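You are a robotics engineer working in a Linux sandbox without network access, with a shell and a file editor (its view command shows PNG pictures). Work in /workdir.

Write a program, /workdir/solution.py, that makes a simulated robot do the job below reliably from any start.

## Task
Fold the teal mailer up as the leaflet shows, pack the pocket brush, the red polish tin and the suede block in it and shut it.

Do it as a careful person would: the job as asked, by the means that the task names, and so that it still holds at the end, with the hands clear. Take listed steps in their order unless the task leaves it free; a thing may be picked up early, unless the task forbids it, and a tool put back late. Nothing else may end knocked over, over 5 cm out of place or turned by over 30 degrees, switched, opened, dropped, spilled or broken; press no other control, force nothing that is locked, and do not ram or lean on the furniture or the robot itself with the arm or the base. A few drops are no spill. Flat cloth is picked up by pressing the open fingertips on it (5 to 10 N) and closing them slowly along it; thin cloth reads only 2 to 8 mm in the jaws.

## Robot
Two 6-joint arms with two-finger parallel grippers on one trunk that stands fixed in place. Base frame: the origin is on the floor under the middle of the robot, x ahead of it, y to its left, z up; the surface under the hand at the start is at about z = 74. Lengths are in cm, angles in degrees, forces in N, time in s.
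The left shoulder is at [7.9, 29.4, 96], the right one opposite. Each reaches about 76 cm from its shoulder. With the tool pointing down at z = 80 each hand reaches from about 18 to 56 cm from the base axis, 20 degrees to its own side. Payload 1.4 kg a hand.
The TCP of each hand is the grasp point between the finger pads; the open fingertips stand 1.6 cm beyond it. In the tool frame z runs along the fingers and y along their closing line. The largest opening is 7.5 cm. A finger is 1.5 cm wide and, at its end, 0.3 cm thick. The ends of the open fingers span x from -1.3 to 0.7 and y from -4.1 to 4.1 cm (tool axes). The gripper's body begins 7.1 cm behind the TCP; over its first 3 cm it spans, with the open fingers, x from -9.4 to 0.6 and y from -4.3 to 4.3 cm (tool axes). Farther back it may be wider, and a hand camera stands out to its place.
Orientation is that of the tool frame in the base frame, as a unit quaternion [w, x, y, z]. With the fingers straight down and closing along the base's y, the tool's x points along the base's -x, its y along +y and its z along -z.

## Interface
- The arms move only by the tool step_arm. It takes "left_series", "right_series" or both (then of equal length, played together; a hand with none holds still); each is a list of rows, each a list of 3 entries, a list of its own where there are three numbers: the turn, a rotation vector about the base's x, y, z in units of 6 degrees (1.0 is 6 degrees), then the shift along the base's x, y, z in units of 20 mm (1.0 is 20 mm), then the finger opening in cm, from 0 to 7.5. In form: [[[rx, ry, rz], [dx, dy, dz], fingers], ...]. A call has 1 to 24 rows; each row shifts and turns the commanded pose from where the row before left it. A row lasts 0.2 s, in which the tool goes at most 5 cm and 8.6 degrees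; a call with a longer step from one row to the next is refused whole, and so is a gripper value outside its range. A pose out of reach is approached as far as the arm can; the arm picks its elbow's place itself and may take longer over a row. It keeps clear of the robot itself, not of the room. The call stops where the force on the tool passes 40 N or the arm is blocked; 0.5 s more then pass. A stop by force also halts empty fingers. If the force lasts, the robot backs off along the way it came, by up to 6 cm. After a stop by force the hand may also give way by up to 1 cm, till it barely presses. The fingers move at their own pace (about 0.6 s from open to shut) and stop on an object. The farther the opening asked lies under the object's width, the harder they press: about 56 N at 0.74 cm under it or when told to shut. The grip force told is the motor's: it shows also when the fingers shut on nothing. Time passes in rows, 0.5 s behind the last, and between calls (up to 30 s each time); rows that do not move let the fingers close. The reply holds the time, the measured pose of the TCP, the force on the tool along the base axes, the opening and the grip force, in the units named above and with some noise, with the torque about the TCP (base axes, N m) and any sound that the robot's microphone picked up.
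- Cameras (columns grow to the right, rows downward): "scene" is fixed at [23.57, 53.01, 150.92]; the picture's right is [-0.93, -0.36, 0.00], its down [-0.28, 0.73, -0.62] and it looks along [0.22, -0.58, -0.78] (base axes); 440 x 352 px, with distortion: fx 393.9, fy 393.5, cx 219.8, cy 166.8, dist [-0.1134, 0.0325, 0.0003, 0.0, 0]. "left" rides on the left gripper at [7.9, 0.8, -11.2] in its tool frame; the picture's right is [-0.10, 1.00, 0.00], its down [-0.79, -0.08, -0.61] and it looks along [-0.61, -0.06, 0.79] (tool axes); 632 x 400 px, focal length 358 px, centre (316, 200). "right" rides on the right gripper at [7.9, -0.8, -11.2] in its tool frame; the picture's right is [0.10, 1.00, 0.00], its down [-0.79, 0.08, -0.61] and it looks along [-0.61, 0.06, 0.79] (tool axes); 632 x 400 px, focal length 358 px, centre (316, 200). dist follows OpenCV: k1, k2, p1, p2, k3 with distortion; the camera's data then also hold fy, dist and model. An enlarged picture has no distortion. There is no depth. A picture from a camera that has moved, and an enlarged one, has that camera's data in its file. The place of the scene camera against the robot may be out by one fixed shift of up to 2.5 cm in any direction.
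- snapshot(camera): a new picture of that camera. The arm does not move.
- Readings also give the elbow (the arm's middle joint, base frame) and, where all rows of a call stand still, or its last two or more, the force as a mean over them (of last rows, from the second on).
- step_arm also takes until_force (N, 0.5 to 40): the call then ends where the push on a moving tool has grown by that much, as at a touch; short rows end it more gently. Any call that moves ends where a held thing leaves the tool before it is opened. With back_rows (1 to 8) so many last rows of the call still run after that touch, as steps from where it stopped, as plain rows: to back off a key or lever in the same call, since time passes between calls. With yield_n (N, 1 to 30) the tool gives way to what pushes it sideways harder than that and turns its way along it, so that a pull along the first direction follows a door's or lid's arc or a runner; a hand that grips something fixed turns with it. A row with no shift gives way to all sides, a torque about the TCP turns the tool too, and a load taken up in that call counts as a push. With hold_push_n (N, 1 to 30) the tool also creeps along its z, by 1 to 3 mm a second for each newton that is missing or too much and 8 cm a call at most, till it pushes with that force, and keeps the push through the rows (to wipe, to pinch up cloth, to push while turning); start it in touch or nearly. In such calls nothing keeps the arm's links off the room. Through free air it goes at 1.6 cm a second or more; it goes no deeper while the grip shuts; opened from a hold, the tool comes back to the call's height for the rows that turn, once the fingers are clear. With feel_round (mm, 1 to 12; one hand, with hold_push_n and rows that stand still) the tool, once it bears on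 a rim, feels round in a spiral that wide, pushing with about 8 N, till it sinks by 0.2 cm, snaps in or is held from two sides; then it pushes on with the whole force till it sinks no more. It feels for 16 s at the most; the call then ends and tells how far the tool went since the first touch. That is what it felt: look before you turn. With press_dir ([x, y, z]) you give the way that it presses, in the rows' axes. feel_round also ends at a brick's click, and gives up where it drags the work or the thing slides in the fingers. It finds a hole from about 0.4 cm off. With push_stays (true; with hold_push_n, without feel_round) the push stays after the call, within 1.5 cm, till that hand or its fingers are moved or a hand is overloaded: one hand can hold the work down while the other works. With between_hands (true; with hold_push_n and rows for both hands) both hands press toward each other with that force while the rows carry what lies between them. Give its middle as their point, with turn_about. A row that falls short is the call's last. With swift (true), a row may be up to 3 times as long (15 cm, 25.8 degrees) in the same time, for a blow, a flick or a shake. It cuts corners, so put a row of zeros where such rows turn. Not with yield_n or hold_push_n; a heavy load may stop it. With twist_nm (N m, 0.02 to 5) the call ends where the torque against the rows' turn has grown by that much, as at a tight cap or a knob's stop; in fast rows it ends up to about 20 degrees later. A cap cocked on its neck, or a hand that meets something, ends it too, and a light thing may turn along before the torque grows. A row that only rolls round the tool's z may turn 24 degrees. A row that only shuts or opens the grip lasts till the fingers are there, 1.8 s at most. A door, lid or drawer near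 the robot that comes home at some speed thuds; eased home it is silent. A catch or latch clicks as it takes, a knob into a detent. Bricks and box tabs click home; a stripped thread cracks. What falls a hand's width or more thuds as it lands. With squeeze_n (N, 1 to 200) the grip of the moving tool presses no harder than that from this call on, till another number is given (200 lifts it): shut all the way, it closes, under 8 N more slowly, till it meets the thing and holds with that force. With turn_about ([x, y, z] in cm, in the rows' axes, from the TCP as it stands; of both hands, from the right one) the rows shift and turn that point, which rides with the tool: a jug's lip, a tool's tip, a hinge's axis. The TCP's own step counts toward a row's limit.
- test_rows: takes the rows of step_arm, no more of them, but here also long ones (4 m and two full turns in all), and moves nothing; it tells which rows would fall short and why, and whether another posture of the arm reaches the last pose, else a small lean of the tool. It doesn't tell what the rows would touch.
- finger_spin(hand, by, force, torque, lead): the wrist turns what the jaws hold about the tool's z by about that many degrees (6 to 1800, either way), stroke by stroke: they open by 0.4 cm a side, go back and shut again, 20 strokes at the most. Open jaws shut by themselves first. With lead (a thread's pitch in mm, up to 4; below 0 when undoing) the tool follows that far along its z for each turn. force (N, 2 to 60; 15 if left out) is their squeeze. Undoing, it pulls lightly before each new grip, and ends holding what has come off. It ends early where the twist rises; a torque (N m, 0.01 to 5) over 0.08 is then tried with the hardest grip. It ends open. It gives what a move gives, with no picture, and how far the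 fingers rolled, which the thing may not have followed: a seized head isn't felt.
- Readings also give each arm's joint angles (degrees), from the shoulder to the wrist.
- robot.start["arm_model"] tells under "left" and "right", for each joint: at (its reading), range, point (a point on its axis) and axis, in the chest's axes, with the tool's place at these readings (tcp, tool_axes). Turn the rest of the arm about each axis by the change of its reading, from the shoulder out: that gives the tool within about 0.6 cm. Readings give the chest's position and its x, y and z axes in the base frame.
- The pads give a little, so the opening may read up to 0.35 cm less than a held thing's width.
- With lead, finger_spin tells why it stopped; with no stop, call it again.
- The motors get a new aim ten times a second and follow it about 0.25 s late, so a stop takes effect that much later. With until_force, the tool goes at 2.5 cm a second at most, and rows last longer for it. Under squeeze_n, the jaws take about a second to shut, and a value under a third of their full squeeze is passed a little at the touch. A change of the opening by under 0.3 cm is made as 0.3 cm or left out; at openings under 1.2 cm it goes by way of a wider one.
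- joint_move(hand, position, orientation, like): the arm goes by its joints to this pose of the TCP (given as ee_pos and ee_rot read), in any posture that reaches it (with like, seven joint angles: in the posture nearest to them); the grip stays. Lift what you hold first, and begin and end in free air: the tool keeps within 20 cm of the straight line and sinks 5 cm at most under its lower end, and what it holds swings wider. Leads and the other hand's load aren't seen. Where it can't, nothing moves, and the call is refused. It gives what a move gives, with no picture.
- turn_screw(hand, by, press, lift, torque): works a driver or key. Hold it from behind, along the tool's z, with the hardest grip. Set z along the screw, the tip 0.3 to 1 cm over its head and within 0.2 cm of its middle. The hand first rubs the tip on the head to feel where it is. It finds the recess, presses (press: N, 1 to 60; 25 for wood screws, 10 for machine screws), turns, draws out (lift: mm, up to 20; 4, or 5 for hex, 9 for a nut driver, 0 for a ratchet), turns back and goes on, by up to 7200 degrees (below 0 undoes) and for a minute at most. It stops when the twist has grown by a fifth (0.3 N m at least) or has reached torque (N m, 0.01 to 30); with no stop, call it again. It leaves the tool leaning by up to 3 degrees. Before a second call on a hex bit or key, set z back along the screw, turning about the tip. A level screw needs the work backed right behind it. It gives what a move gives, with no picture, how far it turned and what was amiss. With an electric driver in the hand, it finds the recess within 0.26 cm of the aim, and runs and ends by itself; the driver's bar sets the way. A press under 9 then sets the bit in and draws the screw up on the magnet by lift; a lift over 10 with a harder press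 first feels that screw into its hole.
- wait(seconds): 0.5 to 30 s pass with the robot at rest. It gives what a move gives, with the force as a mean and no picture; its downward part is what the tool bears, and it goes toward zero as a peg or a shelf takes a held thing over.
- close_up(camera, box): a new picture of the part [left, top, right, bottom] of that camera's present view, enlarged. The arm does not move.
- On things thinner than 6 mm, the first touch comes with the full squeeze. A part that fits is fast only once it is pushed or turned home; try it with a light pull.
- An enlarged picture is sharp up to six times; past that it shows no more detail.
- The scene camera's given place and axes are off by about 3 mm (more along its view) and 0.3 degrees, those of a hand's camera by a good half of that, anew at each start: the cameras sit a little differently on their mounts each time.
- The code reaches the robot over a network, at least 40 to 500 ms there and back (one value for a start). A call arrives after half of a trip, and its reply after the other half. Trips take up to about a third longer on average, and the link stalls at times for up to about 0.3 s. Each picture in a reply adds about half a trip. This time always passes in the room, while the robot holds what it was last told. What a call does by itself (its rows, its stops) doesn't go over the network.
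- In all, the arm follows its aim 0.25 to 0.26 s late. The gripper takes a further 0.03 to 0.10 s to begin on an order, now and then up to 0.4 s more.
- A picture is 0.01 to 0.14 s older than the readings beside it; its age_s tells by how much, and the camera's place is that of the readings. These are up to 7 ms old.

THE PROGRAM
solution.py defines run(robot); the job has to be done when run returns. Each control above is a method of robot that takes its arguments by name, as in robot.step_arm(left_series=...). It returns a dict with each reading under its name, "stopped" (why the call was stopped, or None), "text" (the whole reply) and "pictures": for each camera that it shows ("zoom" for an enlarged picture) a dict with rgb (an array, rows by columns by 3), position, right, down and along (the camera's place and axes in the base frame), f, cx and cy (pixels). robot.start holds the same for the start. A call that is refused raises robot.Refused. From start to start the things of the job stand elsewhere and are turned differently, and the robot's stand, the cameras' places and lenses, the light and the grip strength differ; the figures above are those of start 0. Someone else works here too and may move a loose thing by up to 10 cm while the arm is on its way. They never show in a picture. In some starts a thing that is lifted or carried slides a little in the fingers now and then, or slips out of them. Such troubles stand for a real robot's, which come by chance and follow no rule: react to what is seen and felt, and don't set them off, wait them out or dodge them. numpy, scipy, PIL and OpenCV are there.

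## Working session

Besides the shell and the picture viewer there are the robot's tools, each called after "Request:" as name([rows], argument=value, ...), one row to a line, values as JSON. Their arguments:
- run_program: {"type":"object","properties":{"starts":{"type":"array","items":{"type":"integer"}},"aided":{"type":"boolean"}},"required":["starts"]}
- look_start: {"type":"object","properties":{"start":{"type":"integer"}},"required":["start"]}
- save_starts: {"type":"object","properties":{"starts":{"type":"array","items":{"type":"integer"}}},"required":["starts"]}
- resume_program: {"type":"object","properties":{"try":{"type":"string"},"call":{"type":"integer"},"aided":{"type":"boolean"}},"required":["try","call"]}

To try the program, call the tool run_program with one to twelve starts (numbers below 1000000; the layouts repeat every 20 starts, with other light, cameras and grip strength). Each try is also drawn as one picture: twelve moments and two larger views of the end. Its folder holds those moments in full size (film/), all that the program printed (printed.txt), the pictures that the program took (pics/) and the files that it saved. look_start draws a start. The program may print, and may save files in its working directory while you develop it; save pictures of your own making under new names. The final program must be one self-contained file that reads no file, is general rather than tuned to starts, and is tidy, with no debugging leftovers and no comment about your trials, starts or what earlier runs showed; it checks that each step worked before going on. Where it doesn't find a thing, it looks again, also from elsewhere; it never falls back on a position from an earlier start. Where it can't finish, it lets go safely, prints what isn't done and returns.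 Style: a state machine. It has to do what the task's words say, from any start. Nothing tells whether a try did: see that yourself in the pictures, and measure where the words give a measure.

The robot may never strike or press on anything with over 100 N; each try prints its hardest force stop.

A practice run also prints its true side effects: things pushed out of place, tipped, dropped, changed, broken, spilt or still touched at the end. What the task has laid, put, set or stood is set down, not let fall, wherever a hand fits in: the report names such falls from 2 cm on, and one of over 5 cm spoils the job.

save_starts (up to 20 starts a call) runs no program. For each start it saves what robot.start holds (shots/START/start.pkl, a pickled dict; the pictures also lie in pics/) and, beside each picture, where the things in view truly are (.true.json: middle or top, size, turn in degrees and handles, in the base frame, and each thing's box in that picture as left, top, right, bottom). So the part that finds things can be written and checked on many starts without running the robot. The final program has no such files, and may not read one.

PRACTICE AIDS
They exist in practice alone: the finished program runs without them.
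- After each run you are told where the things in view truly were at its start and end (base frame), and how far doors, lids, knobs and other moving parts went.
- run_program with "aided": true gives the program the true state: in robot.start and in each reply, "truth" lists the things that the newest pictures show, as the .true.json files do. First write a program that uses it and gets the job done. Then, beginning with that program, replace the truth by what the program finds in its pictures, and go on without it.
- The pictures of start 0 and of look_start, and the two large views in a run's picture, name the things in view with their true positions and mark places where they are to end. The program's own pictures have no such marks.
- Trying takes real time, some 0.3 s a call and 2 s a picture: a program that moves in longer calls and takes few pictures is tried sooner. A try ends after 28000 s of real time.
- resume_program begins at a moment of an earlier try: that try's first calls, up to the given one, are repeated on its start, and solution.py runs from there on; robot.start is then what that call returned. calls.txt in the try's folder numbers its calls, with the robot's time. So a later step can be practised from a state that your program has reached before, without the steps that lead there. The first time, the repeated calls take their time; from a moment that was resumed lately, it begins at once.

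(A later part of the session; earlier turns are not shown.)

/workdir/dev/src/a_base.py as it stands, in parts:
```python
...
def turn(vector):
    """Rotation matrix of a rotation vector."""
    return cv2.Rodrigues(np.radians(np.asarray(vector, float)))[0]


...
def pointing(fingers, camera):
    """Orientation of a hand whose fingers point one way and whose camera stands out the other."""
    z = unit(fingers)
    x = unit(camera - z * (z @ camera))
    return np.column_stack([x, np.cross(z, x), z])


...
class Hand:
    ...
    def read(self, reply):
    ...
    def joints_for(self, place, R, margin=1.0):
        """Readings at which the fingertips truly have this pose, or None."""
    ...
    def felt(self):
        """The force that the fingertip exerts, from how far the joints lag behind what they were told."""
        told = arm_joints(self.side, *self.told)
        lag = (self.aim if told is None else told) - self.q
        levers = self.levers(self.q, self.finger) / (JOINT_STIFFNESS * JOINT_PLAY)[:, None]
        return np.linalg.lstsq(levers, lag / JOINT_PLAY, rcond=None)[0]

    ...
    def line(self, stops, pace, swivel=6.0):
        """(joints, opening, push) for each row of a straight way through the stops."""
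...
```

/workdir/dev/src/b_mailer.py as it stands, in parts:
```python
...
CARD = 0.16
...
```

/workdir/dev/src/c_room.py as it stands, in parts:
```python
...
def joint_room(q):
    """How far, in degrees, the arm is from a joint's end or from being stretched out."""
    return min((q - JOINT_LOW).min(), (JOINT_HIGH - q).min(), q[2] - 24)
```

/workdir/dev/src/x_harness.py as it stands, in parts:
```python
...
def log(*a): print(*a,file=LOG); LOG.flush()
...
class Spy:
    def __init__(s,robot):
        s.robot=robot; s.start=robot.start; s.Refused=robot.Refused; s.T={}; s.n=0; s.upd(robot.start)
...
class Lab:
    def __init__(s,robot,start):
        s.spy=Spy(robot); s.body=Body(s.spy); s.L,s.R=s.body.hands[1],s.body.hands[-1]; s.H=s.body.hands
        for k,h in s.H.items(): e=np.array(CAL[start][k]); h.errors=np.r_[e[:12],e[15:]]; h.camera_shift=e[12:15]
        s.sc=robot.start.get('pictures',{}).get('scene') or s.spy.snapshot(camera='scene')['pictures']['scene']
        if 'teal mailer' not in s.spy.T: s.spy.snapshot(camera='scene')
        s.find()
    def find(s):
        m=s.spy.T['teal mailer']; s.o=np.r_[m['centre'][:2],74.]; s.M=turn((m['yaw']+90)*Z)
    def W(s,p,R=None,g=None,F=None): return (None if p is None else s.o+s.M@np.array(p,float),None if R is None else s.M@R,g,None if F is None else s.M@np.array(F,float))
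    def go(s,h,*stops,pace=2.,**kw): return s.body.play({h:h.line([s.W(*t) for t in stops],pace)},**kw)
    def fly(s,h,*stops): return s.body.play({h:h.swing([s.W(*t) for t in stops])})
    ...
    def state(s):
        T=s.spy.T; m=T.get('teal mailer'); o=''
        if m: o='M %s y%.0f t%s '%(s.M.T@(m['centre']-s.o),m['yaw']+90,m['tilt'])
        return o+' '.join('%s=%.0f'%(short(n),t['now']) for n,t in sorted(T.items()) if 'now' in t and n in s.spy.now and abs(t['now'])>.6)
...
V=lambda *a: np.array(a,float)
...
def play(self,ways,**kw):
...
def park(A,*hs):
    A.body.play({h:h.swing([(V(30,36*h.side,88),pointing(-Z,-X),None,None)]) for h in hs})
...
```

```bash
cd /workdir; cat dev/src/a_base.py dev/src/b_mailer.py dev/src/c_room.py
```

```text
"""Folds the teal mailer, packs brush, tin and block in it and shuts it.

Lengths are in cm and angles in degrees. A pose is (place, rotation matrix); a hand's place is the
point between its fingertips. The mailer's frame stands in the middle of its floor, with x toward
the lid and z up.
"""
import cv2
import numpy as np
from scipy.ndimage import map_coordinates
from scipy.optimize import least_squares
from scipy.spatial.distance import cdist
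from scipy.spatial.transform import Rotation

TABLE = 74.0
LEFT, RIGHT = 1, -1
SIDE_NAME = {LEFT: 'left', RIGHT: 'right'}
X, Y, Z = np.eye(3)


class Setback(Exception):
    """A step did not work."""


# ---------------------------------------------------------------- geometry

def sin(angle):
    return np.sin(np.radians(angle))


def cos(angle):
    return np.cos(np.radians(angle))


def bearing(vector):
    return np.degrees(np.arctan2(vector[1], vector[0]))


def wrapped(angle):
    return (angle + 180) % 360 - 180


def unit(vector):
    return np.asarray(vector, float) / np.linalg.norm(vector)


def turn(vector):
    """Rotation matrix of a rotation vector."""
    return cv2.Rodrigues(np.radians(np.asarray(vector, float)))[0]


def turn_between(start, end):
    """Rotation vector that takes one orientation to another."""
    return Rotation.from_matrix(end @ start.T).as_rotvec(degrees=True)


def pointing(fingers, camera):
    """Orientation of a hand whose fingers point one way and whose camera stands out the other."""
    z = unit(fingers)
    x = unit(camera - z * (z @ camera))
    return np.column_stack([x, np.cross(z, x), z])


# ---------------------------------------------------------------- arms

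FINGERTIP = np.array([0, 0, 1.6])
WRIST_TO_TCP = np.array([4.4, 0, 16.64])
FLANGE = np.array([[0, 0, 1], [0, 1, 0], [-1, 0, 0]], float)
JOINT_LOW = np.array([-148, -88, 2, -88, 2, -118.0])
JOINT_HIGH = np.array([173, 118, 175, 88, 178, 118.0])
JOINT_PLAY = np.array([0.27, 0.85, 0.47, 0.35, 0.42, 0.41])
JOINT_STIFFNESS = np.radians([80, 80, 80, 12, 11, 10]) * 100  # N cm a degree
OPEN = 7.5
NO_PUSH = np.zeros(3)


def shoulder(side):
    return np.array([6.0, 30.0 * side, 96.0])


def arm_chain(side, q):
    """Elbow, forearm's end, wrist, TCP and tool orientation at these joint angles."""
    R = turn(-side * q[0] * Z)
    place = shoulder(side) + R @ [2, 0, 0]
    R = R @ turn(q[1] * Y)
    elbow = place + R @ [0, 0, 26.4]
    R = R @ turn((q[2] - 90) * Y)
    forearm = elbow + R @ [24.5, 0, 6]
    R = R @ turn(q[3] * Y)
    wrist = forearm + R @ [7.4, 0, 0]
    R = R @ turn(side * (q[4] - 90) * Z) @ turn(-side * q[5] * X) @ FLANGE
    return elbow, forearm, wrist, wrist + R @ WRIST_TO_TCP, R


def arm_joints(side, tcp, R):
    """Joint angles that give this pose of the TCP, or None where it is out of reach."""
    wrist = tcp - R @ WRIST_TO_TCP - shoulder(side)
    swing = bearing(wrist)
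    M = turn(-swing * Z) @ R @ FLANGE.T
    yaw = np.degrees(np.arcsin(np.clip(M[1, 0], -1, 1)))
    pitch = (bearing([M[0, 0], -M[2, 0]]) + 90) % 360 - 90
    roll = bearing(((turn(pitch * Y) @ turn(yaw * Z)).T @ M)[1:, 1])
    out, up = np.hypot(*wrist[:2]) - 2 - 7.4 * cos(pitch), wrist[2] + 7.4 * sin(pitch)
    upper, lower = 26.4, np.hypot(24.5, 6)
    stretch = (out ** 2 + up ** 2 - upper ** 2 - lower ** 2) / (2 * upper * lower)
    if abs(stretch) > 1:
        return None
    bend = np.degrees(np.arccos(stretch))
    lift = bearing([up, out]) - bearing([upper + lower * cos(bend), lower * sin(bend)])
    elbow = bend + bearing([24.5, 6])
    return np.array([-side * swing, lift, elbow, pitch - lift - elbow + 90, 90 + side * yaw, -side * roll])


class Hand:
    """One arm: what it reads, what it was told, and by how much its readings are off."""

    def __init__(self, side, reply):
        self.side, self.name = side, SIDE_NAME[side]
        self.errors = np.zeros(15)  # joint zeros, shoulder's shift and turn, camera's turn
        self.camera_shift = np.zeros(3)
        self.finger = 0.0  # where on the closing line pushes act
        self.read(reply)
        self.rest()
        self.opening = min(self.gap, OPEN)

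    def read(self, reply):
        rotation = Rotation.from_quat(np.roll(reply[f'{self.name}_ee_rot'], -1)).as_matrix()
        self.reading = np.array(reply[f'{self.name}_ee_pos'], float), rotation
        self.q = arm_joints(self.side, *self.reading)
        if self.q is None:
            self.q = np.delete(reply[f'{self.name}_joint angles'], 2)
        self.gap = float(reply[f'{self.name}_finger_gap'])
        self.force = np.array(reply[f'{self.name}_contact_force'], float)

    def rest(self):
        """Takes the arm's present place as its aim."""
        self.aim, self.told, self.play, self.push = self.q.copy(), self.reading, np.zeros(6), NO_PUSH

    def pose_at(self, q, errors=None):
        errors = self.errors if errors is None else errors
        *_, tcp, R = arm_chain(self.side, q + errors[:6])
        lean, root = turn(errors[9:12]), shoulder(self.side)
        return root + errors[6:9] + lean @ (tcp + R @ FINGERTIP - root), lean @ R

    def joints_for(self, place, R, margin=1.0):
        """Readings at which the fingertips truly have this pose, or None."""
        back, root = turn(-self.errors[9:12]), shoulder(self.side)
        q = arm_joints(self.side, root + back @ (place - R @ FINGERTIP - root - self.errors[6:9]), back @ R)
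        if q is None:
            return None
        q -= self.errors[:6]
        return q if np.all(q > JOINT_LOW + margin) and np.all(q < JOINT_HIGH - margin) else None

    @property
    def pose(self):
        return self.pose_at(self.q)

    @property
    def goal(self):
        return self.pose_at(self.aim)

    def levers(self, q, finger=0.0):
        """How far a fingertip moves for a radian of each joint; finger is its place on the closing line."""
        def tip(angles):
            place, R = self.pose_at(angles)
            return place + finger * R[:, 1]
        return np.array([tip(q + 0.01 * step) - tip(q) for step in np.eye(6)]) / np.radians(0.01)

    @property
    def felt(self):
        """The force that the fingertip exerts, from how far the joints lag behind what they were told."""
        told = arm_joints(self.side, *self.told)
        lag = (self.aim if told is None else told) - self.q
        levers = self.levers(self.q, self.finger) / (JOINT_STIFFNESS * JOINT_PLAY)[:, None]
        return np.linalg.lstsq(levers, lag / JOINT_PLAY, rcond=None)[0]

    def row(self, q, opening, push):
        """The row of step_arm that takes the arm to q, led by as much as its joints stick and give."""
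        self.play = np.clip(self.play + 8 * (q - self.aim), -JOINT_PLAY, JOINT_PLAY)
        give = self.levers(q, self.finger) @ push / JOINT_STIFFNESS if push.any() else 0
        *_, tcp, R = arm_chain(self.side, q + self.play + give)
        row = [list(turn_between(self.told[1], R) / 6), list((tcp - self.told[0]) / 2), float(opening)]
        self.aim, self.told, self.opening, self.push = q, (tcp, R), opening, push
        return row

    def line(self, stops, pace, swivel=6.0):
        """(joints, opening, push) for each row of a straight way through the stops."""
        (place, R), opening, push, way = self.goal, self.opening, self.push, []
        for stop in stops:
            end, end_R, opening, end_push = (old if new is None else new
                                             for old, new in zip((place, R, opening, push), stop))
            twist = turn_between(R, end_R)
            count = max(np.linalg.norm(end - place) / pace, np.linalg.norm(twist) / swivel)
            count = max(1, int(np.ceil(max(count, np.linalg.norm(end_push - push) / 3) - 0.05)))
            for share in np.arange(1, count + 1) / count:
                q = self.joints_for(place + (end - place) * share, turn(twist * share) @ R)
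                if q is None:
                    raise Setback(f'the {self.name} hand does not reach {np.round(end)}')
                way.append((q, opening, push + (end_push - push) * share))
            place, R, push = end, end_R, end_push
        return way

    def swing(self, stops):
        """Like line, but by the joints: for long ways through free air."""
        q, opening, way = self.aim, self.opening, []
        for place, R, end_opening, _ in stops:
            end = self.joints_for(place, R)
            if end is None:
                raise Setback(f'the {self.name} hand does not reach {np.round(place)}')
            opening = opening if end_opening is None else end_opening
            poses = [self.pose_at(q + (end - q) * share) for share in np.linspace(0, 1, 9)]
            count = 8 * max(max(np.linalg.norm(b[0] - a[0]) / 3.2, np.linalg.norm(turn_between(a[1], b[1])) / 6.4)
                            for a, b in zip(poses, poses[1:]))
            count = max(1, int(np.ceil(count)))
            way += [(q + (end - q) * share, opening, NO_PUSH) for share in np.arange(1, count + 1) / count]
            q = end
        return way

    def stay(self, rows, opening=None):
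        return [(self.aim, self.opening if opening is None else opening, self.push)] * rows


class Body:
    """Both arms."""

    def __init__(self, robot):
        self.robot = robot
        self.hands = {side: Hand(side, robot.start) for side in (LEFT, RIGHT)}

    def play(self, ways, **options):
        """Plays the ways of one or both hands. Returns why the robot stopped short, or None."""
        length = max(map(len, ways.values()))
        for first in range(0, length, 24):
            series = {f'{hand.name}_series': [hand.row(*way[min(i, len(way) - 1)])
                                              for i in range(first, min(first + 24, length))]
                      for hand, way in ways.items()}
            reply = self.robot.step_arm(**series, **options)
            for hand in self.hands.values():
                hand.read(reply)
            stopped = reply['stopped'] or next((reply[key] for key in reply if 'out of reach' in key), None)
            if stopped:
                for hand in ways:
                    hand.rest()
                return stopped
        return None



# ---------------------------------------------------------------- the mailer's shape

CARD = 0.16


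def mirrored(points):
    return points + [(x, -y) for x, y in points[::-1]]


def part(side, name):
    return f'{SIDE_NAME[side]} {name}'


def build_panels():
    """name -> (parent, point on the crease, direction from the crease outward, outline) on the flat blank."""
    notch = [(-10.01 + 1.05 * cos(angle), 1.05 * sin(angle)) for angle in (15, 45, 70, 90)]
    corner = [(22.0 + 2.1 * sin(angle), 4.72 + 2.1 * cos(angle)) for angle in (0, 22, 45, 68, 90)]
    ear = [(5.1, 7.84), (5.1, 11.85), (5.5, 12.22), (8.3, 12.22), (9.75, 9.75), (9.85, 7.84)]
    wing = [(10.25, 7.25), (10.3, 7.8), (10.55, 8.5), (11.37, 9.6), (12.68, 10.69), (14.15, 11.62),
            (17.45, 11.62), (18.95, 7.25)]
    panels = {
        'floor': (None, None, None, mirrored([(-4.85, 8.08), (4.85, 8.08)])),
        'front': ('floor', -4.85 * X, -X, mirrored(notch + [(-10.01, 7.84), (-4.85, 7.84)])),
        'back': ('floor', 4.85 * X, X, mirrored([(4.85, 7.84), (10.04, 7.84)])),
        'lid': ('back', 10.04 * X, X, mirrored([(10.04, 7.25), (19.43, 7.25)])),
        'tuck': ('lid', 19.43 * X, X, mirrored([(19.43, 6.82)] + corner)),
    }
    for side in (LEFT, RIGHT):
        for name, parent, y, outline in (
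                ('outer', 'floor', 8.08, [(-4.9, 8.08), (-4.9, 13.28), (4.9, 13.28), (4.9, 8.08)]),
                ('top', part(side, 'outer'), 13.28, [(-4.62, 13.28), (-4.6, 13.77), (4.6, 13.77), (4.62, 13.28)]),
                ('inner', part(side, 'top'), 13.77, [(-4.6, 13.77), (-4.32, 18.76), (4.32, 18.76), (4.6, 13.77)]),
                ('front ear', 'front', 7.84, [(-x, y) for x, y in ear]),
                ('back ear', 'back', 7.84, ear),
                ('wing', 'lid', 7.25, wing)):
            panels[part(side, name)] = parent, side * y * Y, side * Y, [(x, side * y) for x, y in outline]
    return panels


PANELS = build_panels()
CREASES = list(PANELS)[1:]


def panel_frames(folds):
    """name -> (R, shift) that carry a point of the flat blank to its folded place in the mailer's frame."""
    frames = {'floor': (np.eye(3), CARD / 2 * Z)}
    for name in CREASES:
        parent, crease, outward, _ = PANELS[name]
        R, shift = frames[parent]
        own = turn(np.array([outward[1], -outward[0], 0]) * folds.get(name, 0.0))
        frames[name] = R @ own, shift + R @ (crease - own @ crease)
    return frames


def outline_samples(spacing):
    """Panel index, place and outward direction of points along every panel's outline."""
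    samples = []
    for index, (*_, outline) in enumerate(PANELS.values()):
        corners = np.array([(x, y, 0) for x, y in outline])
        following = np.roll(corners, -1, axis=0)
        normal = unit(np.cross(corners, following).sum(axis=0))
        for start, end in zip(corners, following):
            count = round(np.linalg.norm(end - start) / spacing)
            samples += [(index, start + (end - start) * (i + 0.5) / count, unit(np.cross(end - start, normal)))
                        for i in range(count)]
    return [np.array(column) for column in zip(*samples)]


def face_samples(spacing):
    """Panel index and place of points all over the panels."""
    samples = [(index, (x, y, 0)) for index, (*_, outline) in enumerate(PANELS.values())
               for x in np.arange(-10, 25, spacing) for y in np.arange(-20, 20, spacing)
               if cv2.pointPolygonTest(np.float32(outline), (x, y), False) > 0]
    return [np.concatenate(pair) for pair in zip(zip(*samples), outline_samples(spacing))]


CARD_PANEL, CARD_PLACE = face_samples(1.25)


def folded(panel, place, folds):
    """Where points of the flat blank lie in the mailer's frame when it is folded so."""
    R, shift = (np.array(column) for column in zip(*panel_frames(folds).values()))
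    return np.einsum('nij,nj->ni', R[panel], place) + shift[panel]


def raised_card(states):
    """Points of the card that stand off the table in any of these states of folding."""
    points = np.vstack([folded(CARD_PANEL, CARD_PLACE, folds) for folds in states])
    return points[points[:, 2] > 0.6]


# ---------------------------------------------------------------- room between things

STAND_FRONT, STAND_TOP = 17.0, 88.0
# Balls (x, y, z, radius) in the tool frame that fill the gripper with its camera, and one finger.
GRIPPER_BALLS = np.array([(x, y, -8.5, 2.2) for x in (-7.5, -4.4, -1.3) for y in (-2.5, 0, 2.5)] + [
    (-4.4, 0, -12, 3.1), (-4.4, 0, -15.5, 3.3), (9.0, 0, -12.2, 2.4), (5, 0, -12.6, 1.6), (1, 0, -13, 1.6)])
FINGER_BALLS = np.array([(0, 0.2, 1.0, 0.5), (-0.3, 0.3, -0.2, 0.7), (-1.8, 0.3, -0.6, 0.6), (-0.5, 0.5, -1.8, 0.9),
                         (-3.0, 0.5, -2.0, 0.8), (-0.6, 0.7, -3.5, 1.1), (-4.3, 0.7, -3.5, 1.0),
                         (-0.8, 1.0, -5.3, 1.4), (-4.0, 1.0, -5.3, 1.4), (-7.3, 1.0, -5.9, 1.2)])


def hand_balls(place, R, opening):
    fingers = FINGER_BALLS + [0, opening / 2, 0, 0]
    balls = np.vstack([GRIPPER_BALLS, fingers, fingers * [1, -1, 1, 1]])
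    return np.column_stack([place + (balls[:, :3] - FINGERTIP) @ R.T, balls[:, 3]])


def arm_balls(hand, q, opening):
    q_true = q + hand.errors[:6]
    elbow, forearm, wrist, *_ = arm_chain(hand.side, q_true)
    R = turn(-hand.side * q_true[0] * Z) @ turn((q_true[1] + q_true[2] - 90) * Y)
    motor = R @ turn(q_true[3] * Y) @ Z
    links = [(*(wrist + out * motor), 3.7) for out in (0, 3.5, 6.5)]
    links += [(*((wrist + forearm) / 2 + 2 * motor), 4.0), (*elbow, 5.0)]
    links += [(*(forearm - back * R @ X), 4.0) for back in (0, 5, 10, 15, 20)]
    return np.vstack([hand_balls(*hand.pose_at(q), opening), links])


def room_between(balls, others):
    """Least distance between two sets of balls; the others may be bare points."""
    if not len(others):
        return np.inf
    distances = cdist(balls[:, :3], others[:, :3]) - balls[:, 3:]
    return (distances - others[:, 3] if others.shape[1] > 3 else distances).min()


def room_to_stand(balls):
    beyond = np.maximum(balls[:, [0, 2]] - [STAND_FRONT, STAND_TOP], 0)
    return (np.linalg.norm(beyond, axis=1) - balls[:, 3]).min()


def room_to_table(balls):
    """Of the gripper's body and camera."""
    body = balls[:len(GRIPPER_BALLS)]
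    return (body[:, 2] - body[:, 3]).min() - TABLE


def joint_room(q):
    """How far, in degrees, the arm is from a joint's end or from being stretched out."""
    return min((q - JOINT_LOW).min(), (JOINT_HIGH - q).min(), q[2] - 24)
```

```bash
cd /workdir; cat dev/src/x_harness.py dev/skills.py dev/x8.py dev/b.sh dev/v.sh dev/off.py
```

```text
import time, pickle
np.set_printoptions(precision=1,suppress=True,linewidth=170)
LOG=open('log.txt','w')
def log(*a): print(*a,file=LOG); LOG.flush()
def short(n): return ''.join(w[0] for w in n[12:].split()).upper()
CAL={0:{1:[0.44,0.11,0.39,-0.84,2.27,2.14,-0.24,-0.14,0.09,0.24,-0.41,-0.11,0.24,-0.05,-0.11,0.1,0.04,-0.01],-1:[0.01,0.16,1.02,1.3,-0.03,-0.48,0.96,-0.12,-0.09,-0.22,-0.69,0.,-0.5,-0.04,0.31,-0.07,-0.18,-0.11]},
9:{1:[1.14,0.38,-0.19,-3.57,3.73,-2.97,-1.53,-0.22,0.27,0.23,-0.63,-0.29,0.02,-0.06,0.25,0.09,-0.05,0.04],-1:[-0.03,0.14,0.2,3.68,0.87,3.11,1.42,-0.06,-0.3,0.07,-0.4,-0.01,-0.23,-0.11,0.32,-0.04,-0.22,-0.05]},
14:{1:[-0.02,-0.35,0.53,-1.19,0.27,1.32,-0.39,0.01,0.01,0.16,-0.1,0.01,0.13,0.01,-0.03,0.16,-0.11,-0.01],-1:[0.11,-0.3,0.56,2.39,0.18,0.77,1.15,-0.05,-0.15,-0.26,-0.04,0.03,-0.16,-0.1,0.21,0.09,-0.13,0.03]}}
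class Spy:
    def __init__(s,robot):
        s.robot=robot; s.start=robot.start; s.Refused=robot.Refused; s.T={}; s.n=0; s.upd(robot.start)
    def upd(s,r):
        for t in r.get('truth',[]): s.T[t['name']]=t
        s.now={t['name'] for t in r.get('truth',[])}; s.r=r
        extra=[l for l in r.get('text','').split('\n') if not l.startswith(('left','right','chest','time','truth')) and l.strip()]
        extra=[l for l in extra if not l.startswith(('picture','camera','Picture'))]
        odd=[k for k in r if not k.startswith(('left_','right_','chest','time','truth','text','pictures','stopped','left joints','right joints','arm_model'))]
        odd=[k for k in odd if 'so far' not in k]
        if odd and 'pictures' in r and not r['pictures']: log('NOTE',s.n,{k:r[k] for k in odd})
        if r.get('stopped'): log('STOP',s.n,r['stopped'])
    def __getattr__(s,k):
        def f(**kw):
            r=getattr(s.robot,k)(**kw); s.n+=1; s.upd(r); return r
        return f
def proj(c,P):
    d=np.atleast_2d(P)-c['position']; z=d@c['along']; x=d@c['right']/z; y=d@c['down']/z
    if c.get('dist') is not None:
        r=x*x+y*y; k=1+c['dist'][0]*r+c['dist'][1]*r*r; x,y=x*k,y*k
    return np.c_[c['cx']+c['f']*x,c['cy']+c.get('fy',c['f'])*y]
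class Lab:
    def __init__(s,robot,start):
        s.spy=Spy(robot); s.body=Body(s.spy); s.L,s.R=s.body.hands[1],s.body.hands[-1]; s.H=s.body.hands
        for k,h in s.H.items(): e=np.array(CAL[start][k]); h.errors=np.r_[e[:12],e[15:]]; h.camera_shift=e[12:15]
        s.sc=robot.start.get('pictures',{}).get('scene') or s.spy.snapshot(camera='scene')['pictures']['scene']
        if 'teal mailer' not in s.spy.T: s.spy.snapshot(camera='scene')
        s.find()
    def find(s):
        m=s.spy.T['teal mailer']; s.o=np.r_[m['centre'][:2],74.]; s.M=turn((m['yaw']+90)*Z)
    def W(s,p,R=None,g=None,F=None): return (None if p is None else s.o+s.M@np.array(p,float),None if R is None else s.M@R,g,None if F is None else s.M@np.array(F,float))
    def go(s,h,*stops,pace=2.,**kw): return s.body.play({h:h.line([s.W(*t) for t in stops],pace)},**kw)
    def fly(s,h,*stops): return s.body.play({h:h.swing([s.W(*t) for t in stops])})
    def at(s,h): p,R=h.pose; return s.M.T@(p-s.o),s.M.T@R
    def tip(s,h): p,R=s.at(h); return p+h.finger*R[:,1]
    def state(s):
        T=s.spy.T; m=T.get('teal mailer'); o=''
        if m: o='M %s y%.0f t%s '%(s.M.T@(m['centre']-s.o),m['yaw']+90,m['tilt'])
        return o+' '.join('%s=%.0f'%(short(n),t['now']) for n,t in sorted(T.items()) if 'now' in t and n in s.spy.now and abs(t['now'])>.6)
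    def show(s,tag,*hs):
        o='%d %s'%(s.spy.n,tag)
        for h in hs: o+=' |%s p%s e%s F%s g%.1f'%(h.name[0],s.tip(h),(h.pose[0]-h.goal[0])@s.M,h.felt@s.M,h.gap)
        log(o.replace('  ',' '),'|',s.state())
    def zoom(s,p=(0,0,2),w=16):
        P=s.o+s.M@p; u=proj(s.sc,P)[0]; w=max(37,w*s.sc['f']/np.linalg.norm(P-s.sc['position']))
        u=np.clip(u,[w,w*.8],[440-w,352-w*.8])
        s.spy.close_up(camera='scene',box=[int(u[0]-w),int(u[1]-w*.8),int(u[0]+w),int(u[1]+w*.8)])
    def snap(s,c): return s.spy.snapshot(camera=c)['pictures'][c]
V=lambda *a: np.array(a,float)
QUIET=[0]
_play=Body.play
def play(self,ways,**kw):
    n=max(map(len,ways.values())); worst=(99,99,99)
    for i in range(0,n,2):
        S=[arm_balls(h,*(ways[h][min(i,len(ways[h])-1)][:2] if h in ways else (h.aim,h.opening))) for h in self.hands.values()]
        worst=np.minimum(worst,(room_between(*S),min(map(room_to_stand,S)),min(map(room_to_table,S))))
    if (worst[0]<1 or worst[1]<1 or worst[2]<.5) and QUIET[0]<8: QUIET[0]+=1; log('CLEAR hands,platform,table',worst)
    r=_play(self,ways,**kw)
    if r and 'meet' in r: raise Setback(r)
    return r
Body.play=play
def park(A,*hs):
    A.body.play({h:h.swing([(V(30,36*h.side,88),pointing(-Z,-X),None,None)]) for h in hs})
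import itertools
def hold(A,h,spots,keys,states,press=16,against=V(0,0,0),g=0):
    w=A.H[-h.side]; qs=[w.joints_for(*A.W(p,T)[:2]) for p,T,g in keys]
    assert all(q is not None for q in qs),qs
    work=np.vstack([arm_balls(w,q,k[2]) for q,k in zip(qs,keys)]); card=A.o+raised_card(states)@A.M.T; out=[]
    for sp in spots:
      for az,t in [(0,0)]+list(itertools.product(range(0,360,30),(15,30,45))):
        up=V(sin(t)*cos(az),sin(t)*sin(az),cos(t))
        for ro in range(0,360,30):
            T=pointing(-up,V(cos(ro),sin(ro),0)); q=h.joints_for(*A.W(sp,T)[:2])
            if q is None or joint_room(q)<12: continue
            if np.linalg.norm(arm_chain(h.side,q+h.levers(q)@(against-press*Z)/JOINT_STIFFNESS)[3]-arm_chain(h.side,q)[3])>12: continue
            B=arm_balls(h,q,g)
            c=(room_between(B,work)-1.5,room_to_stand(B),room_to_table(B),room_between(B,card)+1)
            out.append((min(min(c),4)+.01*sum(np.minimum(c,6))-.01*t,sp,az,t,ro,np.array(c),T))
    b=max(out,key=lambda e:e[0]); log('holder',h.name,b[1:6]); sp,T=V(*b[1]),b[6]; h.finger=0
    A.fly(h,(sp-9*T[:,2],T,g)); A.go(h,(sp+.5*Z,)); A.go(h,(sp+.2*Z,None,None,-press*Z),(None,None,None,against-press*Z),pace=1); A.show('hold',h)
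def unhold(A,h):
    p,R=h.goal; A.body.play({h:h.line([(None,None,None,0*Z),(p+1*Z,None,None,None),(p+Z-9*R[:,2],None,None,None)],2)})
def drag(A,h,goal,head,press=10):
    T=pointing(V(0,0,-1),V(0,h.side,0)); sp=V(0,10.7*h.side,0)
    A.fly(h,(sp+8*Z,T,7.5)); A.go(h,(sp+.4*Z,)); A.go(h,(sp,None,None,[0,0,-press]),pace=.3); A.show('press',h)
    p,R=h.goal; tw=wrapped(head-bearing(A.M[:,0])); d=np.r_[goal,74]+turn(head*Z)@sp-(A.o+A.M@sp)
    F=-press*Z+.4*press*unit(d)
    A.body.play({h:h.line([(None,None,None,F),(p+d,turn(tw*Z)@R,None,F),(None,None,None,-press*Z)],.8,4)}); A.find(); A.show('dragged',h)
    unhold(A,h); A.find(); log(A.o,bearing(A.M[:,0]))
def scoop(A,h,hinge,out,length,cam,M,push=6,tilt=8,top=40,g=2,lean=0):
    T=turn(lean*np.cross(Z,cam))@pointing(-out*sin(tilt)-Z*cos(tilt),cam)
    sg=np.sign(T[:,1]@(-out)); off=T[:,1]*sg*(g/2+.25); h.finger=-sg*(g/2+.25)
    rad=lambda t: out*cos(t)+Z*sin(t)
    e=hinge+out*length
    A.fly(h,(e+.6*out+6*Z+off,T,g))
    A.go(h,(e+.6*out+.3*Z+off,),pace=1.5)
    F=lambda t: M/length*min(t/12,1)*rad(t+90)-np.interp(t,[12,30],[push,3.5])*rad(t)
    A.go(h,(e+.5*out-.1*Z+off,T,g,-3*Z),pace=.2); z=A.tip(h)[2]; o=hinge+z*Z+off
    A.go(h,(o+out*(length+.1),T,g,-2*out-3*Z),(None,None,None,-(push+2.5)*out-3*Z),pace=.2); A.show('push',h)
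    A.go(h,*[(o+rad(t)*(length+.1),None,None,F(t)) for t in (2,5,9,14,20,26,33,40) if t<=top],pace=1); A.show(top,h)
    A.go(h,(o+rad(top*.6)*(length+1.3)+.8*Z,None,None,V(0,0,0)),pace=.8); A.show('free',h)
def sweep(A,h,hinge,out,up,r,T,M,angles,rad_ff=0,thick=.4):
    rad=lambda t: out*cos(t)+up*sin(t); h.finger=0
    for t0,t1 in zip(angles,angles[1:]):
        ts=np.linspace(t0,t1,1+int(np.ceil(abs(t1-t0)/10)))[1:]
        A.go(h,*[(hinge+rad(t)*r+thick*rad(t-90),T,None,M/r*rad(t+90)-np.interp(t,[30,70],[rad_ff,0])*rad(t)) for t in ts],pace=1); A.show(t1,h)
def trial(A,h,hinge,out,length,cam,tilt,push,g,outer=False,down=2):
    T=pointing(-out*sin(tilt)-Z*cos(tilt),cam)
    sg=np.sign(T[:,1]@(-out))*(-1 if outer else 1); off=T[:,1]*sg*(g/2+.15); h.finger=-sg*(g/2+.15)
    e=hinge+out*length; o=[]
    def rec(): p=A.tip(h); o.append('%.2f,%.2f:%.2f'%((p-e)@out,p[2]-z,length*sin(A.spy.T['teal mailer front wall']['now'])))
    A.go(h,(e+.7*out+1.2*Z+off,T,g,0*Z),pace=1.5)
    A.go(h,(e+.7*out+.3*Z+off,),(e+.7*out-.1*Z+off,T,g,-down*Z),pace=.3); z=A.tip(h)[2]; b=e+z*Z+off
    A.go(h,(b+.1*out,T,g,-2*out-down*Z),(None,None,None,-(push+down)*out-down*Z),pace=.2); rec()
    A.go(h,(None,None,None,-push*out-.5*Z)); rec()
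    for d in (.1,.1,.15):
        b=b+d*Z; A.go(h,(b+.1*out,None,None,-push*out+.3*Z)); rec()
    A.body.play({h:h.stay(10)}); rec()
    b=e+off
    A.go(h,(b+1.3*out+1.2*Z,None,None,0*Z),(b-.8*out+1.5*Z,),(b-.8*out+.1*Z,None,None,-5*Z),(b-.8*out+1.2*Z,None,None,0*Z),pace=1)
    log(tilt,push,g,'out' if outer else 'in ','z%.2f'%z,' '.join(o))
def run(robot):
    A=Lab(robot,9); L,R=A.L,A.R
    park(A,R); drag(A,L,[38,0],-22); park(A,L)
    T0=pointing(V(sin(8),0,-cos(8)),V(0,1,0))
    hold(A,R,[(4,1,0)],[(V(-9,4,2),T0,2),(V(-4,4,2),T0,6)],[{'front':30}],press=20,against=-3*X)
    A.fly(L,(V(-11,4,6),T0,2))
    for push in (4,6.5):
      for tilt,g,outer in ((8,2,0),(8,2,0),(5,4,0),(5,4,0),(3,6,0),(3,6,0),(0,2,1),(-3,2,1),(8,0,1)):
        A.find(); trial(A,L,V(-4.85,3,0),-X,5.16,Y,tilt,push,g,outer)
    A.show('end')
#!/bin/bash
cd /workdir; cat dev/src/[a-w]_*.py dev/src/x_harness.py dev/skills.py dev/$1.py > solution.py; python3 -c "import ast;ast.parse(open('solution.py').read())"
#!/bin/bash
# v.sh cols scale : log + montage of last run
cd /workdir; R=$(ls -d runs/* | tail -1); cut -c1-${W:-230} $R/log.txt; P=$(ls $R/pics/*.png | grep -v /000_); [ -n "$P" ] && python3 dev/mont.py view/a.png ${1:-3} ${2:-1} $P; true
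import glob,pickle
for f in sorted(glob.glob('/workdir/dev/src/[a-w]_*.py')): exec(compile(open(f).read(),f,'exec'))
np.set_printoptions(precision=1,suppress=True,linewidth=170)
V=lambda *a: np.array(a,float)
S0=pickle.load(open('/workdir/shots/0/start.pkl','rb'))
HL,HR=Hand(1,S0),Hand(-1,S0)
```

```bash
cd /workdir; python3 - <<'E'
s=open('dev/src/x_harness.py').read()
s=s.replace("def __init__(s,robot,start):\n        s.spy=Spy(robot);","def __init__(s,robot,start=None):\n        if start is None: start=WHICH(robot)\n        s.start=start; s.spy=Spy(robot);")
s=s.replace("class Lab:","""def WHICH(robot):
    c=[t for t in robot.start['truth'] if t['name']=='teal mailer'][0]['centre']
    return min({0:(34,4),9:(41,-4.5),14:(40,3)}.items(),key=lambda e:np.hypot(e[1][0]-c[0],e[1][1]-c[1]))[0]
class Lab:""")
s=s.replace("if q is None or joint_room(q)<12: continue","if q is None or joint_room(q)<12 or h.joints_for(*A.W(sp-9*T[:,2],T)[:2]) is None: continue")
open('dev/src/x_harness.py','w').write(s)
E
cat >> dev/skills.py <<'E'
def claw(A,h,hinge,out,length,cam,S=8,press=12,top=30,back=.9,tag=''):
    g=min(7.5,length+back+.7); a=hinge-out*back+CARD*Z; ax=np.cross(out,Z)
    T=pointing(-Z,cam); sg=np.sign(T[:,1]@(-out))
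    def P(th,g,dz=0): Q=turn(th*ax); return a+Q@out*g/2+dz*Z,Q@T
    h.finger=sg*g/4
    A.fly(h,(*P(-1.3,g,6),g)); A.go(h,P(-1.3,g,.4),pace=1.5); A.go(h,(*P(-1.3,g),g,-press*Z),pace=.3)
    d=length+back; h.finger=sg*d/3
    w=h.line([A.W(*P(-1.3,d),d-.8,-press*Z)],.1); w+=[w[-1]]*3
    A.body.play({h:w},squeeze_n=S); g1=h.gap; f1=h.felt@A.M
    h.finger=sg*d/2
    A.go(h,*[(*P(th,d-.1),d-1,-press*Z) for th in np.linspace(-1.3,top,7)[1:]],pace=1,squeeze_n=S); g2=h.gap; s2=A.state()
    A.go(h,(*P(top*.8,7.5),7.5,-3*Z),(*P(top*.6,7.5,1),7.5,0*Z),(*P(0,7.5,6),7.5,0*Z),pace=1.5,squeeze_n=200)
    log(tag,'S',S,'press',press,'d%.2f gap %.2f %.2f'%(d,g1,g2),f1,s2,'->',A.state()); h.finger=0
E
cat > dev/x9.py <<'E'
def run(robot):
    A=Lab(robot); L,R=A.L,A.R; S={0:6,9:8,14:11}[A.start]
    park(A,R)
    for f in (lambda:claw(A,L,V(-4.85,4,0),-X,5.16,Y,S,S+5,tag='front'),
      lambda:claw(A,L,V(2.5,13.28,0),Y,5.48,-X,S,S+5,tag='left'),
      lambda:claw(A,L,V(15.8,7.25,0),Y,4.37,-X,S,S+5,tag='wing'),
      lambda:park(A,L),
      lambda:claw(A,R,V(2.5,-13.28,0),-Y,5.48,-X,S,S+5,tag='right'),
      lambda:claw(A,R,V(-7,-7.84,0),-Y,4.38,-X,S,S+5,tag='ear'),
      lambda:claw(A,R,V(7,-7.84,0),-Y,4.38,-X,S,S+5,tag='ear')):
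        try: A.find(); f()
        except Setback as e: log(e)
E
dev/b.sh x9
```

```text
(no output)
```

Request:
run_program(starts=[0,9,14], aided=true)

```text
start 0: the program crashed; ended at 33 s after 18 calls; force stops 0; side effects: care box lid is still touched; care box left dust is still touched; picture: runs/034_start0/film.png
truly, at the start (base frame, cm): teal mailer middle [34.1, 3.6, 74.1], turned -84.0 degrees; pocket brush middle [56.4, 25.4, 75.0], turned -64.0 degrees; teal mailer inside top [34.5, 3.7, 74.2], turned -84.0 degrees; red polish tin middle [49.7, -10.9, 74.9], turned -119.0 degrees; suede block middle [40.3, -20.6, 74.9], turned -17.0 degrees; teal mailer left inner wall middle [32.4, 19.8, 74.1], turned to -0.0 degrees (shut 90.0, open 0.0); teal mailer left wall top middle [32.7, 17.1, 74.1], turned to -0.0 degrees (shut 90.0, open 0.0); teal mailer left outer wall middle [33.0, 14.3, 74.1], turned to -0.0 degrees (shut 90.0, open 0.0); teal mailer left back ear middle [40.3, 14.3, 74.1], turned to 0.0 degrees (shut 90.0, open 0.0); teal mailer left front ear middle [25.8, 12.7, 74.1], turned to -0.0 degrees (shut 90.0, open 0.0); teal mailer left lid wing middle [48.0, 14.3, 74.1], turned to 0.0 degrees (shut 90.0, open 0.0); teal mailer back wall middle [41.5, 4.4, 74.1], turned to -0.0 degrees (shut 90.0, open 0.0); teal mailer front wall middle [26.7, 2.9, 74.1], turned to 0.0 degrees (shut 90.0, open 0.0); teal mailer right inner wall middle [35.8, -12.6, 74.1], turned to -0.0 degrees (shut 90.0, open 0.0); teal mailer right wall top middle [35.5, -9.8, 74.1], turned to -0.0 degrees (shut 90.0, open 0.0); teal mailer right front ear middle [27.9, -7.0, 74.1], turned to -0.0 degrees (shut 90.0, open 0.0)
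truly, at the end (base frame, cm): teal mailer middle [34.0, 3.6, 74.1], turned -84.0 degrees; pocket brush middle [56.4, 25.4, 75.0], turned -64.0 degrees; teal mailer inside top [34.4, 3.6, 74.2], turned -84.0 degrees; red polish tin middle [49.7, -10.9, 74.9], turned -119.0 degrees; suede block middle [40.3, -20.6, 74.9], turned -17.0 degrees; teal mailer left lid wing middle [47.8, 14.3, 74.1], turned to 0.1 degrees (shut 90.0, open 0.0); teal mailer left back ear middle [40.2, 14.2, 74.1], turned to 0.1 degrees (shut 90.0, open 0.0); teal mailer lid middle [48.7, 5.2, 74.1], turned to 0.0 degrees (shut 90.0, open 0.0); teal mailer tuck flap middle [55.7, 6.0, 74.1], turned to 0.0 degrees (shut 90.0, open 0.0); teal mailer back wall middle [41.4, 4.4, 74.1], turned to -0.0 degrees (shut 90.0, open 0.0); teal mailer left outer wall middle [32.9, 14.2, 74.1], turned to 0.0 degrees (shut 90.0, open 0.0); teal mailer left wall top middle [32.5, 17.0, 74.1], turned to 0.6 degrees (shut 90.0, open 0.0); teal mailer left inner wall middle [32.2, 19.8, 74.1], turned to -0.4 degrees (shut 90.0, open 0.0); teal mailer right lid wing middle [49.8, -3.9, 74.1], turned to 0.0 degrees (shut 90.0, open 0.0); teal mailer right back ear middle [42.3, -5.5, 74.1], turned to 0.0 degrees (shut 90.0, open 0.0); teal mailer left front ear middle [25.7, 12.7, 74.1], turned to 0.0 degrees (shut 90.0, open 0.0)
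truly, parts that move: teal mailer left inner wall turns from 90 (shut) to 0 (open) degrees: -0 at the start, -0.4 to -0 on the way, -0.4 at the end; teal mailer left wall top turns from 90 (shut) to 0 (open) degrees: -0 at the start, -0 to 0.6 on the way, 0.6 at the end; teal mailer left outer wall turns from 90 (shut) to 0 (open) degrees: -0 at the start, -0 to -0 on the way, 0 at the end; teal mailer left back ear turns from 90 (shut) to 0 (open) degrees: 0 at the start, 0 to 0.1 on the way, 0.1 at the end; teal mailer left front ear turns from 90 (shut) to 0 (open) degrees: -0 at the start, -0 to -0 on the way, 0 at the end; teal mailer left lid wing turns from 90 (shut) to 0 (open) degrees: 0 at the start, 0 to 0.1 on the way, 0.1 at the end; teal mailer back wall turns from 90 (shut) to 0 (open) degrees: -0 at the start, -0 to -0 on the way, -0 at the end; teal mailer front wall turns from 90 (shut) to 0 (open) degrees: 0 at the start, 0 to 0.3 on the way, 0 at the end
Traceback (most recent call last):
  File "solution.py", line 531, in run
    try: A.find(); f()
                   ~^^
  File "solution.py", line 527, in <lambda>
    lambda:park(A,L),
           ~~~~^^^^^
  File "solution.py", line 464, in park
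    A.body.play({h:h.swing([(V(30,36*h.side,88),pointing(-Z,-X),None,None)]) for h in hs})
    ~~~~~~~~~~~^^^^^^^^^^^^^^^^^^^^^^^^^^^^^^^^^^^^^^^^^^^^^^^^^^^^^^^^^^^^^^^^^^^^^^^^^^^
  File "solution.py", line 459, in play
    r=_play(self,ways,**kw)
  File "solution.py", line 236, in play
    reply = self.robot.step_arm(**series, **options)
  File "solution.py", line 412, in f
    r=getattr(s.robot,k)(**kw); s.n+=1; s.upd(r); return r
Refused: row 1 steps farther than a row can; nothing moved

start 9: the program crashed; ended at 13 s after 6 calls; force stops 0; side effects: care box is still touched; care box front is still touched; picture: runs/034_start9/film.png
truly, at the start (base frame, cm): teal mailer middle [41.1, -4.5, 74.1], turned -112.0 degrees; pocket brush middle [53.4, 19.4, 75.0], turned -10.0 degrees; teal mailer inside top [41.5, -4.6, 74.2], turned -112.0 degrees; red polish tin middle [65.1, -39.6, 74.9], turned 12.0 degrees; suede block middle [43.8, -28.6, 74.9], turned 52.0 degrees; teal mailer front wall middle [34.3, -1.7, 74.1], turned to 0.0 degrees (shut 90.0, open 0.0); teal mailer right inner wall middle [34.9, -19.5, 74.1], turned to -0.0 degrees (shut 90.0, open 0.0); teal mailer left front ear middle [38.2, 7.5, 74.1], turned to -0.0 degrees (shut 90.0, open 0.0); teal mailer right wall top middle [36.0, -17.0, 74.1], turned to -0.0 degrees (shut 90.0, open 0.0); teal mailer right outer wall middle [37.0, -14.4, 74.1], turned to -0.0 degrees (shut 90.0, open 0.0); teal mailer right front ear middle [30.6, -10.9, 74.1], turned to -0.0 degrees (shut 90.0, open 0.0); teal mailer right back ear middle [44.1, -16.4, 74.1], turned to 0.0 degrees (shut 90.0, open 0.0); teal mailer left outer wall middle [45.2, 5.4, 74.1], turned to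 -0.0 degrees (shut 90.0, open 0.0); teal mailer left wall top middle [46.3, 8.0, 74.1], turned to -0.0 degrees (shut 90.0, open 0.0); teal mailer right lid wing middle [51.4, -18.6, 74.1], turned to 0.0 degrees (shut 90.0, open 0.0); teal mailer left inner wall middle [47.3, 10.6, 74.1], turned to -0.0 degrees (shut 90.0, open 0.0)
truly, at the end (base frame, cm): teal mailer middle [41.1, -4.5, 74.1], turned -112.0 degrees; pocket brush middle [53.4, 19.4, 75.0], turned -10.0 degrees; teal mailer inside top [41.4, -4.6, 74.2], turned -112.0 degrees; red polish tin middle [65.1, -39.6, 74.9], turned 12.0 degrees; suede block middle [43.8, -28.6, 74.9], turned 52.0 degrees; teal mailer front wall middle [34.2, -1.7, 74.1], turned to 0.9 degrees (shut 90.0, open 0.0); teal mailer left front ear middle [38.1, 7.5, 74.1], turned to 0.0 degrees (shut 90.0, open 0.0); teal mailer left outer wall middle [45.1, 5.4, 74.1], turned to 0.0 degrees (shut 90.0, open 0.0); teal mailer left wall top middle [46.2, 8.0, 74.1], turned to 0.0 degrees (shut 90.0, open 0.0); teal mailer right front ear middle [30.6, -10.9, 74.1], turned to 0.0 degrees (shut 90.0, open 0.0); teal mailer left inner wall middle [47.3, 10.6, 74.1], turned to 0.0 degrees (shut 90.0, open 0.0); teal mailer back wall middle [48.0, -7.3, 74.1], turned to 0.0 degrees (shut 90.0, open 0.0); teal mailer left back ear middle [51.6, 1.9, 74.1], turned to 0.0 degrees (shut 90.0, open 0.0); teal mailer right outer wall middle [37.0, -14.4, 74.1], turned to 0.0 degrees (shut 90.0, open 0.0); teal mailer right wall top middle [35.9, -17.0, 74.1], turned to -0.0 degrees (shut 90.0, open 0.0); teal mailer right back ear middle [44.0, -16.4, 74.1], turned to 0.0 degrees (shut 90.0, open 0.0)
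truly, parts that move: teal mailer front wall turns from 90 (shut) to 0 (open) degrees: 0 at the start, 0 to 0.9 on the way, 0.9 at the end; teal mailer right inner wall turns from 90 (shut) to 0 (open) degrees: -0 at the start, -0 to -0 on the way, -0 at the end; teal mailer left front ear turns from 90 (shut) to 0 (open) degrees: -0 at the start, -0 to -0 on the way, 0 at the end; teal mailer right wall top turns from 90 (shut) to 0 (open) degrees: -0 at the start, -0 to -0 on the way, -0 at the end; teal mailer right outer wall turns from 90 (shut) to 0 (open) degrees: -0 at the start, -0 to -0 on the way, 0 at the end; teal mailer right front ear turns from 90 (shut) to 0 (open) degrees: -0 at the start, -0 to -0 on the way, 0 at the end; teal mailer right back ear turns from 90 (shut) to 0 (open) degrees: 0 at the start, 0 to 0 on the way, 0 at the end; teal mailer left outer wall turns from 90 (shut) to 0 (open) degrees: -0 at the start, -0 to -0 on the way, 0 at the end
Traceback (most recent call last):
  File "solution.py", line 531, in run
    try: A.find(); f()
                   ~^^
  File "solution.py", line 527, in <lambda>
    lambda:park(A,L),
           ~~~~^^^^^
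  File "solution.py", line 464, in park
    A.body.play({h:h.swing([(V(30,36*h.side,88),pointing(-Z,-X),None,None)]) for h in hs})
    ~~~~~~~~~~~^^^^^^^^^^^^^^^^^^^^^^^^^^^^^^^^^^^^^^^^^^^^^^^^^^^^^^^^^^^^^^^^^^^^^^^^^^^
  File "solution.py", line 459, in play
    r=_play(self,ways,**kw)
  File "solution.py", line 236, in play
    reply = self.robot.step_arm(**series, **options)
  File "solution.py", line 412, in f
    r=getattr(s.robot,k)(**kw); s.n+=1; s.upd(r); return r
Refused: row 1 steps farther than a row can; nothing moved

start 14: the program crashed; ended at 39 s after 18 calls; force stops 0; side effects: care box lid is still touched; care box left dust is still touched; picture: runs/034_start14/film.png
truly, at the start (base frame, cm): teal mailer middle [39.6, 2.9, 74.1], turned -59.0 degrees; pocket brush middle [49.5, 29.1, 75.0], turned -73.0 degrees; teal mailer inside top [39.9, 3.1, 74.2], turned -59.0 degrees; red polish tin middle [39.0, -32.2, 74.9], turned -148.0 degrees; suede block middle [58.1, -18.2, 74.9], turned -126.0 degrees; teal mailer left outer wall middle [34.0, 12.1, 74.1], turned to -0.0 degrees (shut 90.0, open 0.0); teal mailer left wall top middle [32.5, 14.5, 74.1], turned to -0.0 degrees (shut 90.0, open 0.0); teal mailer left front ear middle [28.2, 7.6, 74.1], turned to -0.0 degrees (shut 90.0, open 0.0); teal mailer left inner wall middle [31.1, 16.8, 74.1], turned to -0.0 degrees (shut 90.0, open 0.0); teal mailer left back ear middle [40.6, 15.2, 74.1], turned to 0.0 degrees (shut 90.0, open 0.0); teal mailer front wall middle [33.2, -0.9, 74.1], turned to 0.0 degrees (shut 90.0, open 0.0); teal mailer back wall middle [45.9, 6.8, 74.1], turned to -0.0 degrees (shut 90.0, open 0.0); teal mailer left lid wing middle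 [47.6, 18.5, 74.1], turned to 0.0 degrees (shut 90.0, open 0.0); teal mailer lid middle [52.2, 10.6, 74.1], turned to -0.0 degrees (shut 90.0, open 0.0); teal mailer right front ear middle [38.5, -9.3, 74.1], turned to -0.0 degrees (shut 90.0, open 0.0); teal mailer right outer wall middle [45.1, -6.2, 74.1], turned to -0.0 degrees (shut 90.0, open 0.0)
truly, at the end (base frame, cm): teal mailer middle [39.6, 2.8, 74.1], turned -59.0 degrees; pocket brush middle [49.5, 29.1, 75.0], turned -73.0 degrees; teal mailer inside top [39.9, 3.0, 74.2], turned -59.0 degrees; red polish tin middle [39.0, -32.2, 74.9], turned -148.0 degrees; suede block middle [58.1, -18.2, 74.9], turned -126.0 degrees; teal mailer left lid wing middle [47.5, 18.4, 74.1], turned to 0.2 degrees (shut 90.0, open 0.0); teal mailer left back ear middle [40.6, 15.1, 74.1], turned to 0.1 degrees (shut 90.0, open 0.0); teal mailer lid middle [52.2, 10.5, 74.1], turned to 0.0 degrees (shut 90.0, open 0.0); teal mailer tuck flap middle [58.2, 14.2, 74.1], turned to 0.1 degrees (shut 90.0, open 0.0); teal mailer back wall middle [45.9, 6.7, 74.1], turned to -0.0 degrees (shut 90.0, open 0.0); teal mailer left outer wall middle [34.0, 11.9, 74.1], turned to 0.0 degrees (shut 90.0, open 0.0); teal mailer left wall top middle [32.5, 14.4, 74.1], turned to 0.8 degrees (shut 90.0, open 0.0); teal mailer left inner wall middle [31.1, 16.7, 74.4], turned to 6.5 degrees (shut 90.0, open 0.0); teal mailer right lid wing middle [57.1, 2.8, 74.1], turned to 0.0 degrees (shut 90.0, open 0.0); teal mailer right back ear middle [51.0, -1.8, 74.1], turned to 0.0 degrees (shut 90.0, open 0.0); teal mailer left front ear middle [28.2, 7.5, 74.6], turned to 0.0 degrees (shut 90.0, open 0.0)
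truly, parts that move: teal mailer left outer wall turns from 90 (shut) to 0 (open) degrees: -0 at the start, -0 to -0 on the way, 0 at the end; teal mailer left wall top turns from 90 (shut) to 0 (open) degrees: -0 at the start, -0 to 0.8 on the way, 0.8 at the end; teal mailer left front ear turns from 90 (shut) to 0 (open) degrees: -0 at the start, -0 to -0 on the way, 0 at the end; teal mailer left inner wall turns from 90 (shut) to 0 (open) degrees: -0 at the start, -0 to 6.5 on the way, 6.5 at the end; teal mailer left back ear turns from 90 (shut) to 0 (open) degrees: 0 at the start, 0 to 0.1 on the way, 0.1 at the end; teal mailer front wall turns from 90 (shut) to 0 (open) degrees: 0 at the start, 0 to 10.8 on the way, 10.8 at the end; teal mailer back wall turns from 90 (shut) to 0 (open) degrees: -0 at the start, -0 to -0 on the way, -0 at the end; teal mailer left lid wing turns from 90 (shut) to 0 (open) degrees: 0 at the start, 0 to 0.2 on the way, 0.2 at the end
Traceback (most recent call last):
  File "solution.py", line 531, in run
    try: A.find(); f()
                   ~^^
  File "solution.py", line 527, in <lambda>
    lambda:park(A,L),
           ~~~~^^^^^
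  File "solution.py", line 464, in park
    A.body.play({h:h.swing([(V(30,36*h.side,88),pointing(-Z,-X),None,None)]) for h in hs})
    ~~~~~~~~~~~^^^^^^^^^^^^^^^^^^^^^^^^^^^^^^^^^^^^^^^^^^^^^^^^^^^^^^^^^^^^^^^^^^^^^^^^^^^
  File "solution.py", line 459, in play
    r=_play(self,ways,**kw)
  File "solution.py", line 236, in play
    reply = self.robot.step_arm(**series, **options)
  File "solution.py", line 412, in f
    r=getattr(s.robot,k)(**kw); s.n+=1; s.upd(r); return r
Refused: row 1 steps farther than a row can; nothing moved
```

```bash
cd /workdir; for r in $(ls -d runs/* | tail -3); do echo $r; cat $r/log.txt; done; ls view | head -50
```

```text
runs/034_start0
front S 6 press 11 d6.06 gap 5.69 5.19 [  0.8   0.3 -14.3] M [-0.1  0.   0.1] y6 t0  -> M [-0.1  0.   0.1] y6 t0 
left S 6 press 11 d6.38 gap 6.40 5.54 [ -0.5  -0.9 -12.4] M [0.  0.  0.1] y6 t0  -> M [-0.  -0.1  0.1] y6 t0 
the left hand does not reach [49. 14. 75.]
runs/034_start14
front S 11 press 16 d6.06 gap 6.08 5.04 [  0.8   0.2 -16.8] M [-0.1 -0.   0.1] y31 t0 FW=11 -> M [-0.1  0.1  0.1] y31 t0 FW=11
left S 11 press 16 d6.38 gap 6.34 5.40 [ -0.7  -0.6 -18.6] M [ 0.  -0.1  0.1] y31 t0 FW=11 LIW=6 -> M [ 0.  -0.1  0.1] y31 t0 FW=11 LIW=6 LWT=1
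the left hand does not reach [49. 18. 75.]
runs/034_start9
the left hand does not reach [36.  2. 75.]
the left hand does not reach [49.  9. 80.]
the left hand does not reach [59. -2. 80.]
a.png
blank.png
scenes.png
```

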